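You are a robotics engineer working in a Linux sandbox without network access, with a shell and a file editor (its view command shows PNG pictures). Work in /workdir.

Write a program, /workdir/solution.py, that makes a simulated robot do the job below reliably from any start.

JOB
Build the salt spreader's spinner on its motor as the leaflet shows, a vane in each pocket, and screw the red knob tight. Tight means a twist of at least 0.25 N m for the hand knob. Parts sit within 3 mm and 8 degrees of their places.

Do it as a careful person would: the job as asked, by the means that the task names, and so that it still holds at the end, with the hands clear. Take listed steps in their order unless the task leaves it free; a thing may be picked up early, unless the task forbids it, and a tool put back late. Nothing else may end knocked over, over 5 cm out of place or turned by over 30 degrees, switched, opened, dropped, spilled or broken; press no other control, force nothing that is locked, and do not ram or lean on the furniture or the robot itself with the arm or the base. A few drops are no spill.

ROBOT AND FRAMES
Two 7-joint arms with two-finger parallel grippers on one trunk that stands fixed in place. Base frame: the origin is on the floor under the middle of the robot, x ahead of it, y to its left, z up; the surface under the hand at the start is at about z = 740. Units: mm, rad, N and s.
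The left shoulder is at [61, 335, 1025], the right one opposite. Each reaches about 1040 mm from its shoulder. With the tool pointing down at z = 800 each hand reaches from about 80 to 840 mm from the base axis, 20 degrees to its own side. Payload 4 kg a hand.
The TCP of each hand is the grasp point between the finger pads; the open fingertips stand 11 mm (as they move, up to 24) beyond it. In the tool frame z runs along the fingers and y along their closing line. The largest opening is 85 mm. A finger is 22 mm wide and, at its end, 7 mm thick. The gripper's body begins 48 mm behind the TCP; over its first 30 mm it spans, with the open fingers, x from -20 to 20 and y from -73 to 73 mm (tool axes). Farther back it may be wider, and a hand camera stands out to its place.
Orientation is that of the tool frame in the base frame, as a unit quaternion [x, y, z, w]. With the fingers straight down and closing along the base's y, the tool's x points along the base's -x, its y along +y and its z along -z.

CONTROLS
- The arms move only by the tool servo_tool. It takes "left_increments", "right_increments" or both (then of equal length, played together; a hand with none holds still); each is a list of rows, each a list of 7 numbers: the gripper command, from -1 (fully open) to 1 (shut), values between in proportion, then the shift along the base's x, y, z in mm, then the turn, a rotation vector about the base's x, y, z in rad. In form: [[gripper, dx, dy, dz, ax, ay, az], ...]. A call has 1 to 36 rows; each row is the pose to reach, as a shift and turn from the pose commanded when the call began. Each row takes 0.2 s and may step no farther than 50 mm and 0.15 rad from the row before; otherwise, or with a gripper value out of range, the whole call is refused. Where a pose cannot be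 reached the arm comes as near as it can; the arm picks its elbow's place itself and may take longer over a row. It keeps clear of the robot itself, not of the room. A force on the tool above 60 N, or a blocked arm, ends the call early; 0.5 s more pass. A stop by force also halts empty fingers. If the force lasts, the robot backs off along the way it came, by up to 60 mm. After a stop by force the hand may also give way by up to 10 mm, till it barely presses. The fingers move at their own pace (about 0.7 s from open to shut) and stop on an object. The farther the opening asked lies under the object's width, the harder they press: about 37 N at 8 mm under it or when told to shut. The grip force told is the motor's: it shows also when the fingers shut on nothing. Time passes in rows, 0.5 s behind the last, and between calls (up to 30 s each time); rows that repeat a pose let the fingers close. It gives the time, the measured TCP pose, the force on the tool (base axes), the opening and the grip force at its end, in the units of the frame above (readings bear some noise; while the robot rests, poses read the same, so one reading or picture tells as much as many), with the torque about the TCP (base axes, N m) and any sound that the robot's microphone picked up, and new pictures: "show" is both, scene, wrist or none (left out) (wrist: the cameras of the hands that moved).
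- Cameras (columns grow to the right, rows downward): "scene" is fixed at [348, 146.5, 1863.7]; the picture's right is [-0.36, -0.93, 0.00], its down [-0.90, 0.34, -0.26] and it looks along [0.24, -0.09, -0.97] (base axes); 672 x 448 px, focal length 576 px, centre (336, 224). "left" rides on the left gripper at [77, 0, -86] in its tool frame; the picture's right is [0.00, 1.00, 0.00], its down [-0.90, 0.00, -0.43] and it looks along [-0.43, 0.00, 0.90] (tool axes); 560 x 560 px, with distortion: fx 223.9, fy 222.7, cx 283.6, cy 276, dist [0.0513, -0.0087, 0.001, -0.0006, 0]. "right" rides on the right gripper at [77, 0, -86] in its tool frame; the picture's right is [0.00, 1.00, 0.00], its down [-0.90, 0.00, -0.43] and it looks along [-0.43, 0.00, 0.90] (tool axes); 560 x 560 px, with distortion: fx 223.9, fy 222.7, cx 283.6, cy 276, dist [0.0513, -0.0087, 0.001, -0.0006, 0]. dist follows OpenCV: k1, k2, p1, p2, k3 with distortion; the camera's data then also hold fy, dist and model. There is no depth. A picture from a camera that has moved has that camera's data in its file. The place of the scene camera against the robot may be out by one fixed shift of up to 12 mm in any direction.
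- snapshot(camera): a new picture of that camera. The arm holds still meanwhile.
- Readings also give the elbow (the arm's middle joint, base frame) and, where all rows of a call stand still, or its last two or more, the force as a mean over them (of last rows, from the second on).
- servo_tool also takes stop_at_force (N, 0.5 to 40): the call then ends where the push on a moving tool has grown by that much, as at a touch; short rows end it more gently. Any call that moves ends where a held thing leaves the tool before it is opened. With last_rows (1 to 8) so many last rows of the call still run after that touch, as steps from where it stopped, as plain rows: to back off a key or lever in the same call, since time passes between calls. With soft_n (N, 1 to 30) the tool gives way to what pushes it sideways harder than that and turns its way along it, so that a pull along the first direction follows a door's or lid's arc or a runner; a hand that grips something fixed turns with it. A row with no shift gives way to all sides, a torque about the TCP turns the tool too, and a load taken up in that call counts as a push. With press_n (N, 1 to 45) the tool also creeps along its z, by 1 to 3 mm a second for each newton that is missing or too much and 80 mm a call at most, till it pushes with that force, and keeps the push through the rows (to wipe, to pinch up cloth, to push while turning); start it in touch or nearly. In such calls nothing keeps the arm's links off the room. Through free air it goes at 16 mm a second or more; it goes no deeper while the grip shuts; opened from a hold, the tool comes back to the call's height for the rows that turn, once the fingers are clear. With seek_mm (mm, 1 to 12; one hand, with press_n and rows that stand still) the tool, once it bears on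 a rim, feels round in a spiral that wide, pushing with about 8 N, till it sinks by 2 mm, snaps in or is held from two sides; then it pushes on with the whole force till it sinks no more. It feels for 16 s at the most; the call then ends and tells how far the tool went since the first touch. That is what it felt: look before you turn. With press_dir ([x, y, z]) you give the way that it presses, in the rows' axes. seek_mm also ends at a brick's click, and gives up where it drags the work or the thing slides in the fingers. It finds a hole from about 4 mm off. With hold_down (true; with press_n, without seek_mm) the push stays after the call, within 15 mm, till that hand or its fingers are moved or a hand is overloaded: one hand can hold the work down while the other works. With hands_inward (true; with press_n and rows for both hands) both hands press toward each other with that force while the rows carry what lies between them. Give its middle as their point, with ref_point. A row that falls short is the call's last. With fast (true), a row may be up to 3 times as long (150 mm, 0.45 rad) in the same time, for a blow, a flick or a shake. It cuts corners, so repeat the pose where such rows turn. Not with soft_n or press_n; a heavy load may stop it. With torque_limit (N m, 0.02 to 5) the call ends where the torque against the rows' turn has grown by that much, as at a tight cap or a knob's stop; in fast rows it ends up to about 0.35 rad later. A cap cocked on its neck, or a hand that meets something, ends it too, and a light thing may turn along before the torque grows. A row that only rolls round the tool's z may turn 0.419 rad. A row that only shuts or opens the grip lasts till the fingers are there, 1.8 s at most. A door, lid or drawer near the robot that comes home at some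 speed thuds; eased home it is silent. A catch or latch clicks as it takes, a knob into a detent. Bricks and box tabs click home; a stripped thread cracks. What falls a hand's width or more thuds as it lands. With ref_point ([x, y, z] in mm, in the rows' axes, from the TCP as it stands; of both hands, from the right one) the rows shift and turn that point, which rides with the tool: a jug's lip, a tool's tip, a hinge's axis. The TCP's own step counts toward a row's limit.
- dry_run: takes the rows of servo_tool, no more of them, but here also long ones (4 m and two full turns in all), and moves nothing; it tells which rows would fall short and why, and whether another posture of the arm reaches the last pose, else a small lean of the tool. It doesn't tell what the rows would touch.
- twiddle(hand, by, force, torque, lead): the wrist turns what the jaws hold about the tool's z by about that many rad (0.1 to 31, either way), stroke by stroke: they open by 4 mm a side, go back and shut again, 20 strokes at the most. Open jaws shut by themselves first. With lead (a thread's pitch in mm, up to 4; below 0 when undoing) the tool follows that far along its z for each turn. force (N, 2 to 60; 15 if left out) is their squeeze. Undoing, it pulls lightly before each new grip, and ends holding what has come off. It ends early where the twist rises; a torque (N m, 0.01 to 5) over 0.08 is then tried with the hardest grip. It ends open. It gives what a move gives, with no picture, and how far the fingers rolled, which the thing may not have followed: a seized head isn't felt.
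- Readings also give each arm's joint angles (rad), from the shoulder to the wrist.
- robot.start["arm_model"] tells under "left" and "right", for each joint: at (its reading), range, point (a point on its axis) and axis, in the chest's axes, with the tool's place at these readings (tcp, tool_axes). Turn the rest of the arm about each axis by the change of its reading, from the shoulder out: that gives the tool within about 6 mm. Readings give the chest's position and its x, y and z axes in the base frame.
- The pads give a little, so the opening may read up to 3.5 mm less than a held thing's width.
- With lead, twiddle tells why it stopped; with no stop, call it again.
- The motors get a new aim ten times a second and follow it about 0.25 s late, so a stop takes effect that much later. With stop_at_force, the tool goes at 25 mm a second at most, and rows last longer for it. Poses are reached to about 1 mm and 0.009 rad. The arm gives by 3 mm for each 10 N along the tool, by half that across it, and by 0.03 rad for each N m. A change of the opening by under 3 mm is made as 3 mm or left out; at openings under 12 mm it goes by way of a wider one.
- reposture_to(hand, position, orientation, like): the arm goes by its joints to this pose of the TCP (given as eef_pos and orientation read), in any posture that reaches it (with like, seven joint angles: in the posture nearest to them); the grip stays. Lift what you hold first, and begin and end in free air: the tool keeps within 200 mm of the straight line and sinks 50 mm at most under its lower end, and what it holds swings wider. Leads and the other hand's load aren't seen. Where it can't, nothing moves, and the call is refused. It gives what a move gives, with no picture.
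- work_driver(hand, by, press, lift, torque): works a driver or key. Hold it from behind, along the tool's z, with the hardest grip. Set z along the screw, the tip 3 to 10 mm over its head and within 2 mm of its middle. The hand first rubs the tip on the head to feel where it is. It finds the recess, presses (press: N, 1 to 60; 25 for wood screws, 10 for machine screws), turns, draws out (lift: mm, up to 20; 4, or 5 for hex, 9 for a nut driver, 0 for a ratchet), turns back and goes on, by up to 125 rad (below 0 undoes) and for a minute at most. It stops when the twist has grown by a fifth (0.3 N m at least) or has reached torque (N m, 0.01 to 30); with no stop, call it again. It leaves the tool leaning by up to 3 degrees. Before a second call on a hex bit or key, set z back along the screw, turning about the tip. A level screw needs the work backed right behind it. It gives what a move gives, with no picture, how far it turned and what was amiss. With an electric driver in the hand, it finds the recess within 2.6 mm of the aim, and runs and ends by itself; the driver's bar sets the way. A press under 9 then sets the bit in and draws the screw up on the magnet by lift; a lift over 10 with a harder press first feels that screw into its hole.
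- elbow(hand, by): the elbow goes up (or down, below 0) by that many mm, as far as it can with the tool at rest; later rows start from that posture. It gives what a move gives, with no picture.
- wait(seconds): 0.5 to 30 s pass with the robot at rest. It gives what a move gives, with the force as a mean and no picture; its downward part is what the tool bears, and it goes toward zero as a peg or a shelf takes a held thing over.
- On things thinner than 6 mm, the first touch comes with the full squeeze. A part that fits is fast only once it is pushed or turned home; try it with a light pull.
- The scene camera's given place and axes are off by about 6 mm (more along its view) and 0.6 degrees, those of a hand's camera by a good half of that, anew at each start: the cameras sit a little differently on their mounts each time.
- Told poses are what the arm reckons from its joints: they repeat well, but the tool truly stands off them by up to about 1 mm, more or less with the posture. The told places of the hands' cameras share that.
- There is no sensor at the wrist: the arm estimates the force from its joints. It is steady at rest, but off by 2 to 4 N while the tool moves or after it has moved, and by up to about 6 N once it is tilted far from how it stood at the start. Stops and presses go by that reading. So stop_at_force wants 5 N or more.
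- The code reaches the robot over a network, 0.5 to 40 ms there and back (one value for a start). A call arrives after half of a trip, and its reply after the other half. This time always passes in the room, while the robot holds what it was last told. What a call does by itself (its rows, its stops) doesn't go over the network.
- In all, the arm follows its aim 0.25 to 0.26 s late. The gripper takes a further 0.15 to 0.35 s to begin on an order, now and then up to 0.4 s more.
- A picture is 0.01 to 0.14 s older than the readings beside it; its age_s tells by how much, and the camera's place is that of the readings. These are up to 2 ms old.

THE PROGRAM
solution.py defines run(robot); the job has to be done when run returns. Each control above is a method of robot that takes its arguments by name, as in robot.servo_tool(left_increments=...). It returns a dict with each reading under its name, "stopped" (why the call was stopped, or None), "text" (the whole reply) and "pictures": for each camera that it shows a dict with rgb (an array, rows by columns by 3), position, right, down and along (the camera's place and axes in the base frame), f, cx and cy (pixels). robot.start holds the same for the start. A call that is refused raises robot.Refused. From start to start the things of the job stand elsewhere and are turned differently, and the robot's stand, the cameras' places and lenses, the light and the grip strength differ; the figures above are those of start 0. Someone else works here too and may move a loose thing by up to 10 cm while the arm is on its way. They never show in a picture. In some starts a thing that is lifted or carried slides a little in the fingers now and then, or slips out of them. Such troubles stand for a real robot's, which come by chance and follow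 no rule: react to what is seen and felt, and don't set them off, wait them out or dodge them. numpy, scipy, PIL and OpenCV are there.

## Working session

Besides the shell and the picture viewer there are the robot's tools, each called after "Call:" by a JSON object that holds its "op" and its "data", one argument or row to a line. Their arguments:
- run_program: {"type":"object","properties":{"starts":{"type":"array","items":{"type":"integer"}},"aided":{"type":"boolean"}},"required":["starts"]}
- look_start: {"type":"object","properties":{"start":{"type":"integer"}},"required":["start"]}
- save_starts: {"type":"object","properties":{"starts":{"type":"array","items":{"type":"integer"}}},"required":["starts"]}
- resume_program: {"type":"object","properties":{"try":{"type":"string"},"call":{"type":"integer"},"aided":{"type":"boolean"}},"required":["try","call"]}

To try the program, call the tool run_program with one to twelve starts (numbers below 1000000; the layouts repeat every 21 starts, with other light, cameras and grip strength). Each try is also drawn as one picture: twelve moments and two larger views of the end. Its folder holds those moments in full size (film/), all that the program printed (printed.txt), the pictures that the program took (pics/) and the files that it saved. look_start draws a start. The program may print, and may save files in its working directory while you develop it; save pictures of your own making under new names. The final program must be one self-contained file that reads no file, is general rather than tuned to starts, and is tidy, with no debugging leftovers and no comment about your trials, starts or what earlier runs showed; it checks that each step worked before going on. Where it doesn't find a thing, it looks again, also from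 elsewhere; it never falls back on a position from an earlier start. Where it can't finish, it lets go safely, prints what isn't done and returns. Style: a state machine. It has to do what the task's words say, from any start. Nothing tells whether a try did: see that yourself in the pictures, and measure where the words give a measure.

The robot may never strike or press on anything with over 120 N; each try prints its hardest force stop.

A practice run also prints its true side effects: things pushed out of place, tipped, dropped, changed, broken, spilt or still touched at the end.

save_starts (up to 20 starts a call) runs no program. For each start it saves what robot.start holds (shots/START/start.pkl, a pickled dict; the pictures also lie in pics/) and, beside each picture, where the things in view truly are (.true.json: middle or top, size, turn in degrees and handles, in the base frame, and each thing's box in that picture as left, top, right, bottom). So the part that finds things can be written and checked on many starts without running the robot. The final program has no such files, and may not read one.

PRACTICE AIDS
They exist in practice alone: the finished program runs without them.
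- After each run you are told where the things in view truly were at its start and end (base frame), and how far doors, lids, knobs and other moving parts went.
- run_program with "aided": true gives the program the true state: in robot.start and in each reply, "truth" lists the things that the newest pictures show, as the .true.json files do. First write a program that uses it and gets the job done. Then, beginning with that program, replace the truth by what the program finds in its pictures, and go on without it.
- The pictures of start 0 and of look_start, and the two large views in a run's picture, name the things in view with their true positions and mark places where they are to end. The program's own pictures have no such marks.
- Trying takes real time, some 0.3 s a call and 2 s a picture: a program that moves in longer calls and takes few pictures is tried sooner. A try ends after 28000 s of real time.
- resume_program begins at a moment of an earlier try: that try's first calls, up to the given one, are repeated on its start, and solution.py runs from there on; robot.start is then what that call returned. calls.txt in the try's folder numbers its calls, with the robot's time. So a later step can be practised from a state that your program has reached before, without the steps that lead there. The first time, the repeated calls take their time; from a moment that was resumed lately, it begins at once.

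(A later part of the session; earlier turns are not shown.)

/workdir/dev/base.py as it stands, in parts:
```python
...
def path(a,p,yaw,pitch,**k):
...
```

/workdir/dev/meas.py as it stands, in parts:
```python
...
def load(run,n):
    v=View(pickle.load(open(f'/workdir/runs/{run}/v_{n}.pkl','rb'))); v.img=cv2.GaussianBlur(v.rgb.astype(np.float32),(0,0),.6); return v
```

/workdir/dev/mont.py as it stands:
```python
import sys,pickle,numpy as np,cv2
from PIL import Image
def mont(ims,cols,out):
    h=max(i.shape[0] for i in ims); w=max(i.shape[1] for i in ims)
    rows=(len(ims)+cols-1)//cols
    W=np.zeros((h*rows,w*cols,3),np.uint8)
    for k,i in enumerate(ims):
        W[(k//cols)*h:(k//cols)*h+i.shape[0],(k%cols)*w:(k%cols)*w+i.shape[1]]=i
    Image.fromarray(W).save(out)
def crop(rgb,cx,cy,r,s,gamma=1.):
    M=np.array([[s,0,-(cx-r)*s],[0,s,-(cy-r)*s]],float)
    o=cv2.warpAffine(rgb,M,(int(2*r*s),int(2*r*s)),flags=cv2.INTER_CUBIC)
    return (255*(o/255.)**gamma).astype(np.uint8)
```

Call:
{"op": "run_program", "data": {
  "starts": [15],
  "aided": true
}}

```text
start 15: the program ran to its end; ended at 165 s after 135 calls; force stops 0; side effects: none; picture: runs/006_start15/film.png
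truly, at the start (base frame, mm): shaft seal middle [593.0, -165.0, 745.0], turned -91.0 degrees; drive hub middle [465.0, -138.0, 750.0], turned -66.0 degrees; spinner disc middle [581.0, 289.0, 752.0], turned -59.0 degrees; spinner vane middle [709.0, -92.0, 754.0], turned 31.0 degrees; spinner vane middle [684.0, -184.0, 754.0], turned 4.0 degrees; spinner vane middle [567.0, -225.0, 754.0], turned 28.0 degrees; spinner vane middle [768.0, -359.0, 754.0], turned -19.0 degrees; clamp cone middle [448.0, -251.0, 757.0], turned -120.0 degrees; salt agitator middle [773.0, -163.0, 749.0], turned -94.0 degrees; thrust washer middle [672.0, -340.0, 744.0], turned -102.0 degrees; hand knob middle [580.0, 32.0, 755.0], turned -88.0 degrees
truly, at the end (base frame, mm): spinner disc middle [660.0, 0.0, 827.0], turned -90.0 degrees; spinner vane middle [709.0, -92.0, 754.0], turned 31.0 degrees; spinner vane middle [684.0, -184.0, 754.0], turned 4.0 degrees; spinner vane middle [567.0, -225.0, 754.0], turned 28.0 degrees; spinner vane middle [768.0, -359.0, 754.0], turned -19.0 degrees; clamp cone middle [448.0, -251.0, 757.0], turned -120.0 degrees; salt agitator middle [773.0, -163.0, 749.0], turned -94.0 degrees; thrust washer middle [672.0, -340.0, 744.0], turned -102.0 degrees; hand knob middle [451.0, 100.0, 755.0], turned -88.0 degrees
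79  0.55  0.31] ['time: 92.5', 'left_mean force: [-0.48, 0.54, 2.02]', 'right_mean force: [0.57, 1.99, -1.32]']
mount [ 2.78 -0.25 -0.87] [ 0.02 -0.1  -0.09] [658.94   0.43 739.66] -0.0032571236475020635 0.31264201356583315
knob view 21 [-0.78  0.34  0.18] 0.4751390485737985 0.8807339449541285
at [578.1  34.9 773.3] F [-0.8  2.1  2.1] gap 52.4 0.0 q [ 0.13  0.96 -0.61  1.48  0.62  0.7   0.07] ['time: 123.4']
  err [0.46 0.09 0.83]
shut [578.1  34.8 772.5] F [-0.8  1.   1.3] gap 41.3 44.1 q [ 0.13  0.96 -0.61  1.48  0.62  0.7   0.07] ['time: 125.2', 'left_mean force: [-0.77, 1.23, 1.27]', 'right_mean force: [1.48, 2.23, -1.94]']
lifted [577.8  35.4 817.7] F [-0.1  2.1 -0.4] gap 41.3 44.3 q [ 0.11  0.9  -0.65  1.45  0.58  0.79  0.1 ] ['time: 126.3']
down [449.2 102.1 773.3] F [1.  0.5 0.4] gap 41.3 44.9 q [ 0.1   0.73 -0.52  2.    0.7   0.37 -0.12] ['time: 128.9']
disc view 23 [-0.55 -0.04  0.07] 0.10319064752857987 1.0
at [577.6 293.5 776.4] F [ 0.1  2.7 -0.7] gap 49.7 0.2 q [-0.69  0.98 -0.82  1.83  0.59  0.4   0.68] ['time: 140.7']
  err [ 0.05  0.03 -0.1 ]
shut [577.6 293.6 776.5] F [-0.5  2.5  0.7] gap 35.9 45.1 q [-0.69  0.98 -0.83  1.83  0.59  0.4   0.68] ['time: 142.2', 'left_mean force: [0.07, 3.07, 0.37]', 'right_mean force: [0.75, 1.44, -1.1]']
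lifted [578.1 293.6 821.8] F [ 0.9  2.7 -0.5] gap 35.9 45.3 q [-0.73  0.91 -0.91  1.8   0.53  0.51  0.69] ['time: 143.3']
hover [658.3   5.1 948.1] F [-0.3  2.8 -0.8] gap 35.9 44.8 q [-0.06  1.06 -1.06  0.95  0.51  1.2   0.89] ['time: 146.5']
 inhand 24 [0.4  0.1  0.44] [-0.16 -0.26 -0.08] 0.9809523809523809
above [659.4   5.1 920.6] F [ 0.8  4.2 -3.6] gap 35.9 45.1 q [-0.05  1.09 -1.04  0.96  0.52  1.16  0.9 ] ['time: 152.4']
z138.0 foot [ -0.41   0.12 138.05] [658.3   6.1 914.2] F [ 0.3  3.  -1.7] gap 35.9 45.3 q [-0.07  1.09 -1.04  1.    0.52  1.13  0.89] ['time: 153.5']
z132.0 foot [  0.08  -0.08 131.65] [658.9   5.9 907.8] F [ 0.2  3.7 -2.5] gap 35.9 44.8 q [-0.07  1.1  -1.04  1.    0.52  1.12  0.89] ['time: 154.6']
z101.5 foot [  0.14   0.19 100.51] [659.    5.9 876.7] F [ 0.3  2.8 -2.8] gap 35.9 44.7 q [-0.07  1.13 -1.01  1.03  0.53  1.07  0.9 ] ['time: 156.7']
z68 foot [ 0.34 -0.12 75.13] [659.2   5.7 851.3] F [-0.4  3.5  6.3] gap 35.9 44.9 q [-0.07  1.16 -1.    1.06  0.54  1.02  0.91] ['time: 158.8']
open [659.1   5.8 851.4] F [ 1.9  2.6 -0.6] gap 48.1 0.1 q [-0.07  1.16 -1.    1.06  0.54  1.02  0.91] ['time: 160.6', 'left_mean force: [1.92, 2.65, -0.95]', 'right_mean force: [-0.52, 1.39, -0.26]']
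```

```bash
cd /workdir; python3 - <<'EOF'
import pickle,glob,numpy as np
np.set_printoptions(precision=2,suppress=True,linewidth=150)
from scipy.spatial.transform import Rotation as Rot
for run,names in [('004_start15',[f'{n}{i}' for n in ['seal','hub','cone','vane','washer'] for i in range(5)]),('004_start15',[f'motor{i}' for i in (0,1,2,3,7,8)]+[f'disc{i}' for i in range(6)]+[f'knob{i}' for i in range(4)]),('003_start0',[f'{n}{i}' for n in ['seal','hub','cone','vane','washer'] for i in range(3)])]:
    D=[pickle.load(open(f'runs/{run}/v_{n}.pkl','rb')) for n in names]
    A=np.vstack([np.c_[d['R'],np.eye(3)] for d in D]); b=np.concatenate([d['position']-d['tcp'] for d in D])
    x=np.linalg.lstsq(A,b,rcond=None)[0]; print(x,(A@x-b).reshape(-1,3).std(0))
    if 'seal0' in names and '15' in run:
        for d in D[::2]: print(d['tcp'],d['position']-d['tcp']-d['R']@[77,0,-86], d['R'][:,0])
EOF
sed -e "s/'\(left\|right\)_mean force[^']*'//g" runs/006_start15/printed.txt | head -42 | cut -c1-230
```

```text
[ 76.74  -0.01 -86.13   0.41   1.69   0.77] [0.16 0.2  0.16]
[ 599.4 -166.   807.6] [0.69 1.72 0.87] [-0.98  0.2   0.  ]
[ 581.2 -137.1  824.8] [0.64 1.41 1.11] [-0.35  0.89 -0.3 ]
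[ 562.7 -169.   796.2] [0.16 1.59 0.67] [0.91 0.13 0.39]
[ 422.2 -129.6  822.9] [0.37 1.35 1.08] [-0.86  0.18 -0.48]
[ 464.8 -137.1  827.2] [0.04 1.43 1.08] [ 0.42  0.91 -0.  ]
[ 454.  -252.3  820.1] [0.88 1.52 0.99] [-0.98  0.2  -0.  ]
[ 437.7 -223.2  837.3] [0.08 1.64 1.09] [-0.35  0.89 -0.29]
[ 417.9 -255.   807.4] [0.27 1.44 0.84] [0.91 0.13 0.39]
[ 522.7 -216.1  827.9] [0.54 1.93 0.71] [-0.86  0.18 -0.48]
[ 567.6 -224.6  830.9] [-0.08  0.94  1.03] [0.42 0.91 0.01]
[ 677.1 -341.5  806.2] [0.64 1.64 0.57] [-0.98  0.2  -0.  ]
[ 661.3 -311.1  823. ] [0.46 1.54 1.11] [-0.35  0.89 -0.29]
[ 642.5 -343.3  795.6] [0.11 1.76 0.78] [0.91 0.14 0.39]
[ 76.78   0.07 -86.13  -0.75   0.07  -0.26] [0.19 0.18 0.15]
[ 77.82   1.36 -79.75  -0.27  -0.66   6.98] [0.13 0.16 0.16]
mount [-0.35  3.16 -6.99] [0.26 0.06 0.13] [661.05   0.83 739.07] 0.0004738748790914557 0.4221734378966017
small 0.3 [ 0.1 -0.1  0.2]
small 0.3 [1.3 0.1 0. ]
small 0.5 [-0.1 -0.1  0. ]
small -0.5 [0.  0.1 0. ]
small -0.3 [-0.8  0.  -0.2]
small 1 [ 1.1  0.3 -0.3]
small -1 [-1.3 -0.1  0.4]
iter [ 0.3 -0.3 -1. ] [0.01 1.91 0.  ]
iter [-0.1  0.6  0.4] [-0.01 -7.03  0.3 ]
iter [ 0.  -0.5  0.7] [0.01 1.91 0.  ]
iter [-0.1  0.7 -0.4] [ 0.  -0.8 -0.8]
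iter [-0.1 -0.5 -0.4] [0.01 1.91 0.  ]
seal view 6 [-0.36  1.26 -2.  ] -0.00016426961385158267 0.956989247311828
at [ 592.7 -168.8  766.2] F [-1.2  1.1 -1.4] gap 56.4 0.1 q [-0.58  1.36 -1.23  1.51  0.83  0.86  0.98] ['time: 38.5']
  err [ 0.06 -0.23  0.08]
shut [ 593.1 -168.7  766.5] F [-0.6  0.5  2.1] gap 35.1 44.0 q [-0.59  1.35 -1.22  1.52  0.83  0.85  0.97] ['time: 40.5', , ]
lifted [ 592.8 -168.4  811.1] F [ 0.6  2.8 -2.3] gap 35.1 44.0 q [-0.59  1.29 -1.27  1.51  0.77  0.91  0.96] ['time: 41.6']
hover [660.4  -3.8 937. ] F [-0.8  1.8 -0.5] gap 35.1 44.2 q [-0.15  1.18 -1.3   0.99  0.67  1.17  0.88] ['time: 44.2']
 inhand 7 [ 3.72 -0.02 -3.38] [ 0.18 -7.83  0.53] 0.7571428571428571
above [660.7  -3.6 910. ] F [-0.2  1.8  0. ] gap 41.6 44.9 q [-0.16  1.22 -1.3   1.02  0.7   1.13  0.87] ['time: 50.2']
z138.0 foot [  0.04  -0.63 138.24] [661.2  -4.8 903.8] F [ 0.   2.4 -0.8] gap 41.6 44.5 q [-0.16  1.23 -1.29  1.03  0.7   1.12  0.87] ['time: 51.3']
z132.0 foot [ -0.13  -0.29 130.95] [660.7  -4.5 896.5] F [-0.2  2.7 -0.4] gap 41.6 45.1 q [-0.17  1.23 -1.28  1.06  0.71  1.09  0.86] ['time: 52.4']
z86.5 foot [-0.1  -0.09 86.54] [661.1  -4.3 852.1] F [ 0.   1.6 -1.5] gap 41.6 45.1 q [-0.17  1.29 -1.25  1.08  0.72  1.03  0.89] ['time: 54.9']
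z38 foot [ 0.07  0.13 45.03] [660.9  -4.  810.6] F [-3.6  0.4  8.8] gap 41.6 44.7 q [-0.18  1.35 -1.23  1.12  0.78  0.96  0.88] ['time: 57.6']
open [660.8  -4.  810.5] F [-0.3  2.2 -0.8] gap 54.3 0.1 q [-0.18  1.34 -1.23  1.12  0.78  0.95  0.88] ['time: 59.4', , ]
hub view 11 [-0.42  0.66 -2.24] -0.17024559752254256 0.9905660377358491
at [ 465.2 -143.4  765.3] F [ 0.1  1.9 -2.1] gap 66.4 0.1 q [-0.62  1.19 -1.1   1.98  0.94  0.5   0.69] ['time: 72.6']
  err [ 0.62 -0.05  0.04]
shut [ 464.5 -143.   765.6] F [-0.4  2.3 -0.7] gap 52.1 44.5 q [-0.63  1.19 -1.1   1.98  0.94  0.5   0.69] ['time: 74.4', , ]
lifted [ 464.3 -142.9  810.4] F [ 0.2  2.2 -2.6] gap 52.1 44.7 q [-0.67  1.13 -1.2   1.98  0.85  0.58  0.71] ['time: 75.5']
hover [659.   -4.1 936.6] F [ 2.   2.  -2.2] gap 52.1 44.4 q [-0.19  1.   -1.13  1.31  0.71  0.8   0.34] ['time: 78.2']
 inhand 12 [-1.87  0.11  3.13] [-1.72  1.04 -2.01] 0.9347826086956522
above [658.7  -5.2 907.7] F [ 0.3  1.8 -2.6] gap 52.1 44.9 q [-0.2   1.03 -1.1   1.35  0.73  0.73  0.33] ['time: 83.7']
z138.0 foot [ -0.37   0.7  138.99] [658.5  -3.5 903.7] F [ 1.4  2.  -2.3] gap 52.1 44.4 q [-0.18  1.04 -1.09  1.34  0.73  0.74  0.33] ['time: 84.8']
z132.0 foot [ -0.06  -0.33 131.26] [658.6  -4.8 895.9] F [-0.2  2.7 -1.7] gap 52.1 44.7 q [-0.19  1.04 -1.08  1.36  0.74  0.7   0.33] ['time: 85.9']
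z91.5 foot [-0.03 -0.08 92.04] [658.8  -4.5 856.7] F [-1.2  2.5 -2.5] gap 52.1 44.6 q [-0.18  1.09 -1.03  1.39  0.76  0.63  0.32] ['time: 88.2']
z48 foot [ 0.06 -0.29 55.85] [658.7  -4.7 820.5] F [ 0.2  1.6 -0.4] gap 52.1 44.7 q [-0.17  1.13 -0.98  1.42  0.79  0.55  0.31] ['time: 91.0', "stopped in row 10 (right hand): the force on the tool changed by as much as was asked;
open [658.7  -4.7 820.5] F [ 0.7  2.  -1.4] gap 64.8 0.0 q [-0.17  1.13 -0.98  1.42  0.79  0.55  0.31] ['time: 92.5', , ]
mount [ 2.78 -0.25 -0.87] [ 0.02 -0.1  -0.09] [658.94   0.43 739.66] -0.0032571236475020635 0.31264201356583315
knob view 21 [-0.78  0.34  0.18] 0.4751390485737985 0.8807339449541285
at [578.1  34.9 773.3] F [-0.8  2.1  2.1] gap 52.4 0.0 q [ 0.13  0.96 -0.61  1.48  0.62  0.7   0.07] ['time: 123.4']
```

```bash
cd /workdir; python3 -c "
import sys; sys.path.insert(0,'dev')
from mont import *
L=lambda n: pickle.load(open(f'runs/006_start15/v_{n:03d}.pkl','rb'))['rgb']
mont([crop(L(n),283,310,85,2.2,0.8) for n in [5,6,7,8,9,10,12,13,14,15,24,25,26,27,20]],5,'/tmp/a.png')
"
```

```text
(no output)
```

View /tmp/a.png

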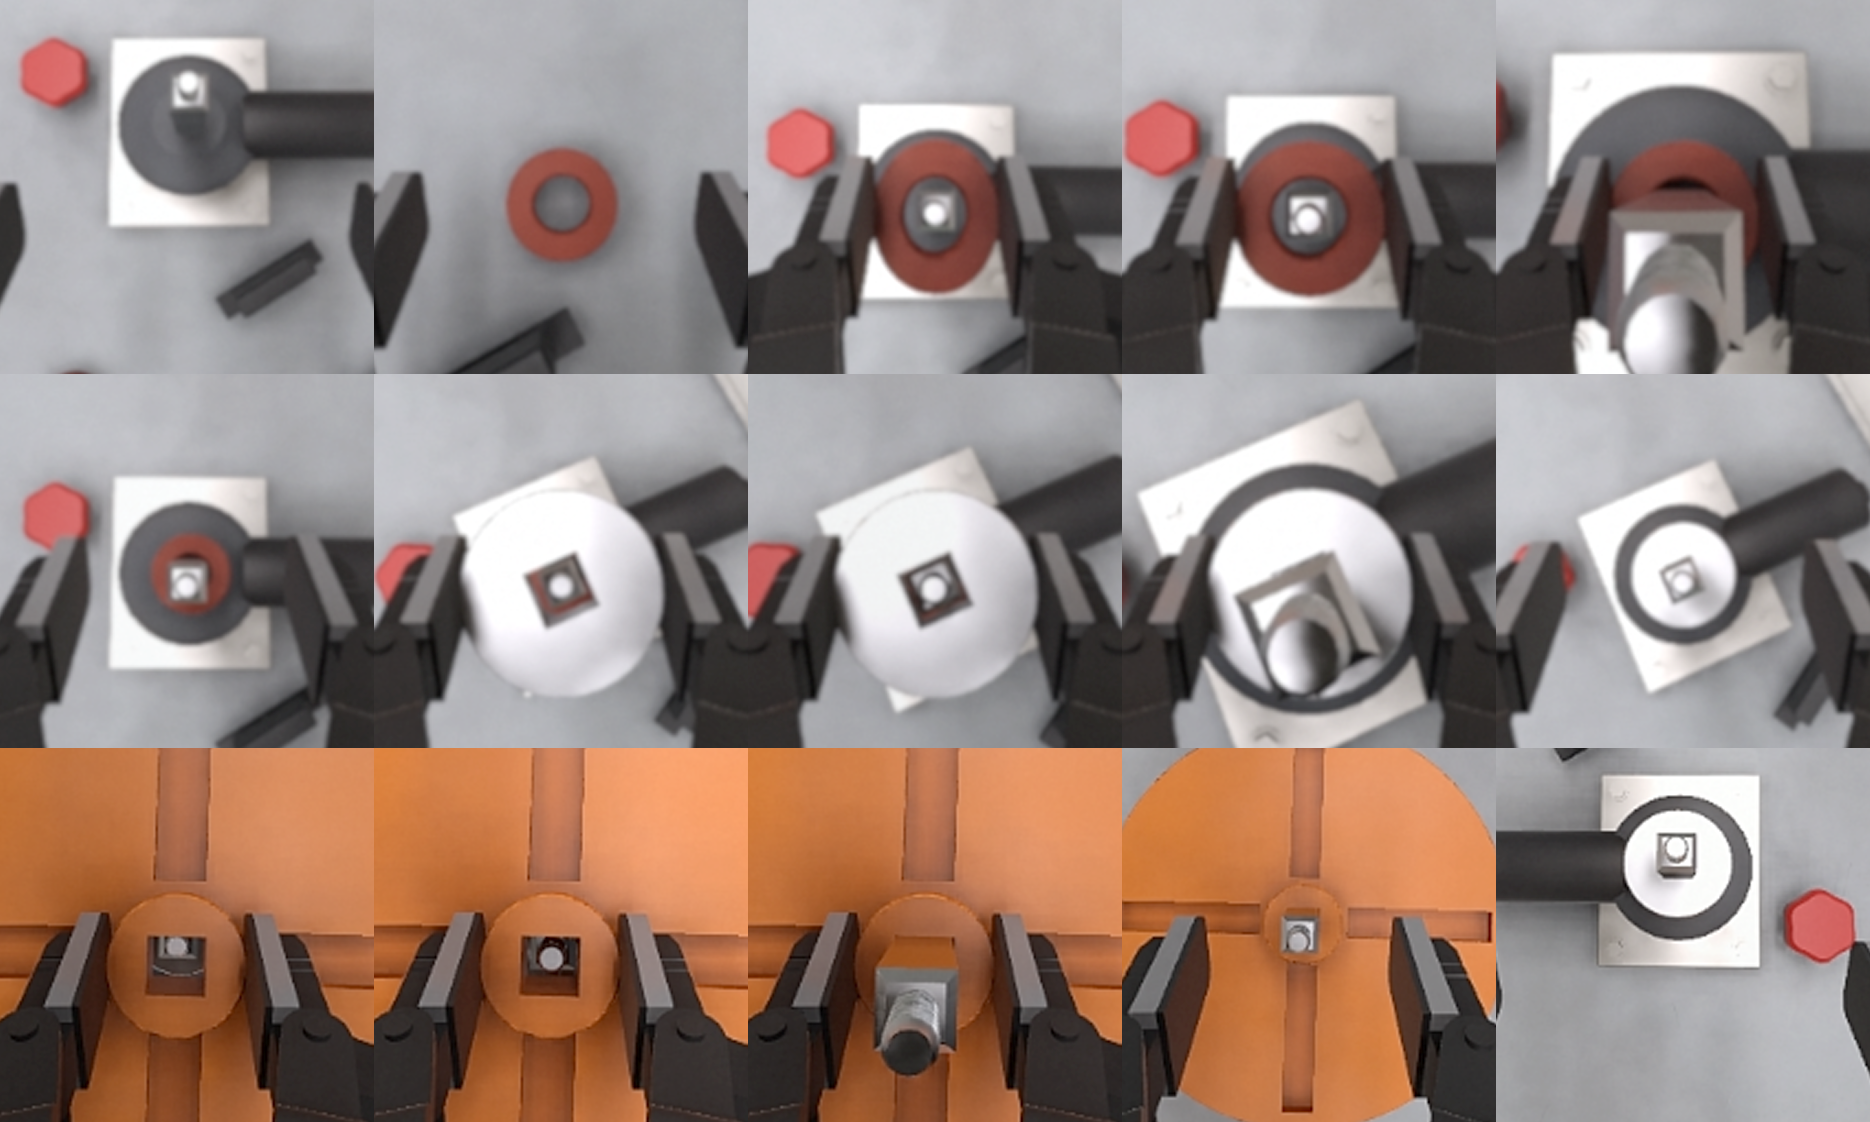

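```bash
cd /workdir; ls -la . src dev runs; wc -l src/*.py dev/*.py; cat src/a_geometry.py
```

```text
.:
total 68
drwxr-xr-x  8 agent agent  4096 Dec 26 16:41 .
drwxr-xr-x 22 root  root   4096 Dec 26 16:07 ..
drwxr-xr-x  2 agent agent  4096 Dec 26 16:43 dev
drwxr-xr-x  2 agent agent  4096 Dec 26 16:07 pics
drwxr-xr-x  7 agent agent  4096 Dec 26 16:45 runs
drwxr-xr-x 22 agent agent  4096 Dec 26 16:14 shots
-rw-r--r--  1 agent agent 34230 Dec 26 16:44 solution.py
drwxr-xr-x  2 agent agent  4096 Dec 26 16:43 src
drwxr-xr-x  3 agent agent  4096 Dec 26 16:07 start0

dev:
total 64
drwxr-xr-x 2 agent agent 4096 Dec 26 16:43 .
drwxr-xr-x 8 agent agent 4096 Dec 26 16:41 ..
-rw-r--r-- 1 agent agent 3424 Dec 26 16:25 base.py
-rw-r--r-- 1 agent agent 1425 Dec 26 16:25 cam.py
-rw-r--r-- 1 agent agent  446 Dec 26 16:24 kin.py
-rw-r--r-- 1 agent agent 1125 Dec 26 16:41 lib.py
-rw-r--r-- 1 agent agent 1350 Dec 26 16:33 m1.py
-rw-r--r-- 1 agent agent  895 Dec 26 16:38 m2.py
-rw-r--r-- 1 agent agent 2501 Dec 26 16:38 m3.py
-rw-r--r-- 1 agent agent 7661 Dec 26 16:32 meas.py
-rw-r--r-- 1 agent agent  582 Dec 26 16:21 mont.py
-rw-r--r-- 1 agent agent  424 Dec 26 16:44 rec.py
-rw-r--r-- 1 agent agent 1243 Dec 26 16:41 t1.py
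-rw-r--r-- 1 agent agent 4242 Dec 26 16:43 x1.py

runs:
total 28
drwxr-xr-x 7 agent agent 4096 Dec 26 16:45 .
drwxr-xr-x 8 agent agent 4096 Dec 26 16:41 ..
drwxr-xr-x 3 agent agent 4096 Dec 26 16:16 002_start20
drwxr-xr-x 4 agent agent 4096 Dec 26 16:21 003_start0
drwxr-xr-x 4 agent agent 4096 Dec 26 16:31 004_start15
drwxr-xr-x 4 agent agent 4096 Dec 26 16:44 005_start15
drwxr-xr-x 4 agent agent 4096 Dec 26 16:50 006_start15

src:
total 44
drwxr-xr-x 2 agent agent  4096 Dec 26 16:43 .
drwxr-xr-x 8 agent agent  4096 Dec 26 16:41 ..
-rw-r--r-- 1 agent agent 10097 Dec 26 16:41 a_geometry.py
-rw-r--r-- 1 agent agent 14275 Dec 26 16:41 b_vision.py
-rw-r--r-- 1 agent agent  5192 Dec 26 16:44 d_hand.py
  246 src/a_geometry.py
  287 src/b_vision.py
  123 src/d_hand.py
   69 dev/base.py
   27 dev/cam.py
    9 dev/kin.py
   17 dev/lib.py
   20 dev/m1.py
   12 dev/m2.py
   36 dev/m3.py
   96 dev/meas.py
   13 dev/mont.py
   11 dev/rec.py
   16 dev/t1.py
   68 dev/x1.py
 1050 total
"""Builds the salt spreader's spinner on its motor and screws the hand knob tight.

Order of the leaflet: shaft seal, drive hub, disc, four vanes, clamp cone, agitator,
thrust washer, hand knob. Things are found by fitting their outlines to the hand cameras'
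pictures. Units are mm, rad and N.
"""
import itertools

import cv2
import numpy as np
from scipy.spatial.transform import Rotation

PI = np.pi
UP = np.array([0.0, 0.0, 1.0])
TABLE_Z = 740.0


# ---------------------------------------------------------------- geometry

def rot(vector):
    return Rotation.from_rotvec(vector).as_matrix()


def rot_z(angle):
    return rot(UP * angle)


def rot_vector(matrix):
    return Rotation.from_matrix(matrix).as_rotvec()


def wrap(angle, period=2 * PI):
    return (angle + period / 2) % period - period / 2


def unit(v):
    return v / np.maximum(np.linalg.norm(v, axis=-1, keepdims=True), 1e-9)


def flat_distance(a, b):
    return float(np.hypot(a[0] - b[0], a[1] - b[1]))


class Pose:
    """A rigid placement: axes R (as columns) and origin t."""

    def __init__(self, t=(0, 0, 0), R=None):
        self.t = np.array(t, float)
        self.R = np.eye(3) if R is None else np.array(R, float)

    def __matmul__(self, other):
        return Pose(self.t + self.R @ other.t, self.R @ other.R)

    def inverse(self):
        return Pose(-self.R.T @ self.t, self.R.T)

    def out(self, points):
        return np.asarray(points) @ self.R.T + self.t

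    def into(self, points):
        return (np.asarray(points) - self.t) @ self.R

    def shifted(self, by):
        return Pose(self.t + by, self.R)

    @property
    def yaw(self):
        return float(np.arctan2(self.R[1, 0], self.R[0, 0]))

    @property
    def tilt(self):
        return float(np.arccos(np.clip(self.R[2, 2], -1, 1)))


def upright(x, y, z, yaw=0.0):
    return Pose((x, y, z), rot_z(yaw))


def tool_axes(heading, lean):
    """Fingers down, the camera's side toward heading, the fingers leaning that way by lean."""
    return rot_z(heading) @ rot([0, -lean, 0]) @ np.diag([1.0, -1.0, -1.0])


# ---------------------------------------------------------------- shapes

def drum(radius, z0, z1, top_radius=None):
    """Signed distance of an upright cylinder or truncated cone."""
    slope = 0.0 if top_radius is None else (top_radius - radius) / (z1 - z0)

    def distance(p):
        side = (np.hypot(p[..., 0], p[..., 1]) - radius - slope * (p[..., 2] - z0)) / np.hypot(1, slope)
        return combine(side, np.abs(p[..., 2] - (z0 + z1) / 2) - (z1 - z0) / 2)
    return distance


def block(half_x, half_y, z0, z1, x=0.0):
    """Signed distance of a box."""
    def distance(p):
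        side = combine(np.abs(p[..., 0] - x) - half_x, np.abs(p[..., 1]) - half_y)
        return combine(side, np.abs(p[..., 2] - (z0 + z1) / 2) - (z1 - z0) / 2)
    return distance


def combine(a, b):
    return np.minimum(np.maximum(a, b), 0) + np.hypot(np.maximum(a, 0), np.maximum(b, 0))


def ring(radius, z, lobes=0.0):
    """Edge samples (point and tangent) of a level circle, with six lobes if asked."""
    count = int(np.clip(2 * PI * radius / 2.2, 10, 120))
    angle = (np.arange(count) + 0.5) * 2 * PI / count

    def at(a):
        r = radius + lobes * np.cos(6 * a)
        return np.c_[r * np.cos(a), r * np.sin(a), np.full(count, z)]
    return np.c_[at(angle), unit(at(angle + 1e-3) - at(angle))]


def line(a, b, spacing=2.2):
    a, b = np.array(a, float), np.array(b, float)
    count = max(int(np.linalg.norm(b - a) / spacing) - 1, 1)
    share = (np.arange(count) + 1) / (count + 1)
    return np.c_[a + share[:, None] * (b - a), np.tile(unit(b - a), (count, 1))]


def frame(half_x, half_y, z, x=0.0, spacing=2.2):
    corners = [(x + sx * half_x, sy * half_y, z) for sx, sy in ((1, 1), (-1, 1), (-1, -1), (1, -1))]
    return np.vstack([line(corners[i - 1], corners[i], spacing) for i in range(4)])


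def posts(half_x, half_y, z0, z1, spacing=2.2):
    return np.vstack([line((sx * half_x, sy * half_y, z0), (sx * half_x, sy * half_y, z1), spacing)
                      for sx in (-1, 1) for sy in (-1, 1)])


def four_times(edges):
    return np.vstack([np.c_[edges[:, :3] @ R.T, edges[:, 3:] @ R.T]
                      for R in (rot_z(i * PI / 2) for i in range(4))])


class Shape:
    """A thing's solid form and the edges by which it is seen. Its origin is the middle of its foot."""

    def __init__(self, solids, edges, radius, height, holes=(), flanks=(), period=None):
        self.solids, self.holes, self.flanks = solids, holes, flanks
        self.edges = np.vstack(edges)
        self.radius, self.height = radius, height
        self.period = period        # the turn after which it looks the same; None if round

    def distance(self, points):
        return np.min([solid(points) for solid in self.solids], axis=0)

    def inside(self, points, depth=0.15):
        within = self.distance(points) < -depth
        for hole in self.holes:
            within &= hole(points) > depth
        return within

    def hit(self, points, directions):
        """Whether rays that leave these points pass through the thing."""
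        far = np.hypot(2 * self.radius, self.height)
        steps = 0.6 + far * np.linspace(0, 1, 36) ** 2
        return self.inside(points[:, None] + directions[:, None] * steps[None, :, None]).any(axis=1)

    def seen_from(self, eye):
        """The edge samples that show from there, and which of them lie on the outline."""
        edges = [self.edges]
        bearing = np.arctan2(eye[1], eye[0])
        for r0, z0, r1, z1 in self.flanks:
            share = (r0 + (r1 - r0) * (eye[2] - z0) / (z1 - z0)) / max(np.hypot(eye[0], eye[1]), 1e-6)
            if abs(share) < 1:
                for a in (bearing + np.arccos(share), bearing - np.arccos(share)):
                    c, s = np.cos(a), np.sin(a)
                    edges.append(line((r0 * c, r0 * s, z0), (r1 * c, r1 * s, z1), 3.0))
        edges = np.vstack(edges)
        toward = unit(eye - edges[:, :3])
        shown = ~self.hit(edges[:, :3], toward)
        return edges[shown], ~self.hit(edges[shown, :3], -toward[shown])


SHAFT_TOP, STUD_TOP = 140.0, 157.0
DISC_FACE, POCKET_DEPTH, POCKET_MIDDLE = 9.0, 4.0, 55.8

SHAPES = {
    "seal": Shape([drum(21, 0, 10)], [ring(21, 10), ring(21, 0), ring(10.7, 10), ring(10.7, 0)],
                  21, 10, holes=[drum(10.7, -1, 11)]),
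    "washer": Shape([drum(17, 0, 8)], [ring(17, 8), ring(10.5, 8)], 17, 8, holes=[drum(10.5, -1, 9)]),
    "hub": Shape([drum(26, 0, 20)], [ring(26, 20), frame(7.25, 7.25, 20, spacing=1.6)],
                 26, 20, holes=[block(7.25, 7.25, -1, 21)], period=PI / 2),
    "agitator": Shape([drum(16, 0, 18), block(29.5, 2.5, 6.5, 11.5), block(2.5, 29.5, 6.5, 11.5)],
                      [ring(16, 18), frame(7.25, 7.25, 18, spacing=1.6)],
                      29.5, 18, holes=[block(7.25, 7.25, -1, 19)], period=PI / 2),
    "cone": Shape([drum(29, 0, 15.5), drum(29, 15.5, 34, 16)],
                  [ring(29, 0), ring(29, 15.5), ring(16, 34), ring(10.3, 34)],
                  29, 34, holes=[drum(10.3, -1, 35)], flanks=[(29, 0, 29, 15.5), (29, 15.5, 16, 34)]),
    "vane": Shape([block(34.5, 6.8, 0, 4), block(23.7, 5.7, 0, 28)],
                  [frame(34.5, 6.8, 0), frame(34.5, 6.8, 4), frame(23.7, 5.7, 28), posts(23.7, 5.7, 4, 28)],
                  35, 28, period=PI),
    "knob": Shape([drum(14.4, 0, 19), drum(18.8, 18, 28), drum(18.8, 28, 31, 16.1)],
                  [ring(14.4, 0), ring(19.8, 18, 0.95), ring(19.8, 28, 0.95), ring(17.1, 31, 0.95)],
                  21, 31, flanks=[(14.4, 0, 14.4, 18)], period=PI / 3),
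    "disc": Shape([drum(99.4, 0, DISC_FACE), drum(17.8, 0, 24)],
                  [ring(99.4, DISC_FACE), ring(99.4, 0), ring(17.8, 24), frame(7.35, 7.35, 24),
                   four_times(frame(35, 7.5, DISC_FACE, POCKET_MIDDLE, 3.5))],
                  99.4, 24, holes=[block(7.35, 7.35, -1, 25)], period=PI / 2),
    "motor": Shape([block(49.5, 59.4, 0, 4.5), drum(40.7, 0, 36), drum(20, 0, 41), block(7, 7, 0, 138),
                    drum(4, 0, STUD_TOP), block(42, 20, 6, 50, x=72)],
                   [frame(49.5, 59.4, 4.5, spacing=4), ring(40.7, 4.5), ring(40.7, 36),
                    posts(7, 7, 41, 137, 4), frame(7, 7, 137.5, spacing=1.6)],
                   115, STUD_TOP, flanks=[(40.7, 4.5, 40.7, 36)], period=2 * PI),
}


# ---------------------------------------------------------------- the hand's form

PAD_HALF, PAD_LENGTH, PAD_THICK = 11.0, 37.5, 7.0


def fingertip(gap):
    """How far the fingertips stand beyond the TCP; they swing on links as they close."""
    return 11.0 + 55.5 * (np.sqrt(1 - ((gap / 2 - 5.5) / 57) ** 2) - 0.76)


def pad_edges(gap, dims=(0, 11, 9.6, 7.1, 37.3, 0.1)):
    """The edges of both finger pads that the hand's own camera sees, in the tool frame."""
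    tip, near, far = fingertip(gap) + dims[0], dims[1], -dims[2]
    edges = []
    for side in (-1, 1):
        inner, outer = side * (gap / 2 + dims[5]), side * (gap / 2 + dims[5] + dims[3])
        edges += [line((near, inner, tip), (near, outer, tip), 1.0),
                  line((near, inner, tip), (far, inner, tip)),
                  line((far, inner, tip), (far, inner, tip - 32)),
                  line((near, outer, tip), (near, outer, tip - 36)),
                  line((near, inner + side, tip - dims[4]), (near, outer, tip - dims[4]), 1.4)]
    return np.vstack(edges)


def in_hand_body(points, gap, margin=0.0):
    """Whether points in the tool frame lie in the fingers, their links or the gripper's body."""
    x, y = np.abs(points[..., 0]) - margin, np.abs(points[..., 1]) - gap / 2
    back = fingertip(gap) - points[..., 2] + margin
    pads = (x < PAD_HALF) & (y > -margin) & (y < PAD_THICK + margin) & (back > 0)
    stems = (x < 8) & (y > 0) & (y < 14 + margin) & (back > 5)
    links = (x < 20) & (back > 37) & (y > -margin - 0.8 * (back - 37) * gap / 85) & (y < 60)
    body = (x < 38) & (points[..., 2] < -78 + margin) | (x < 20) & (points[..., 2] < -48 + margin)
    return pads | stems | links | body & (y < 75)
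```

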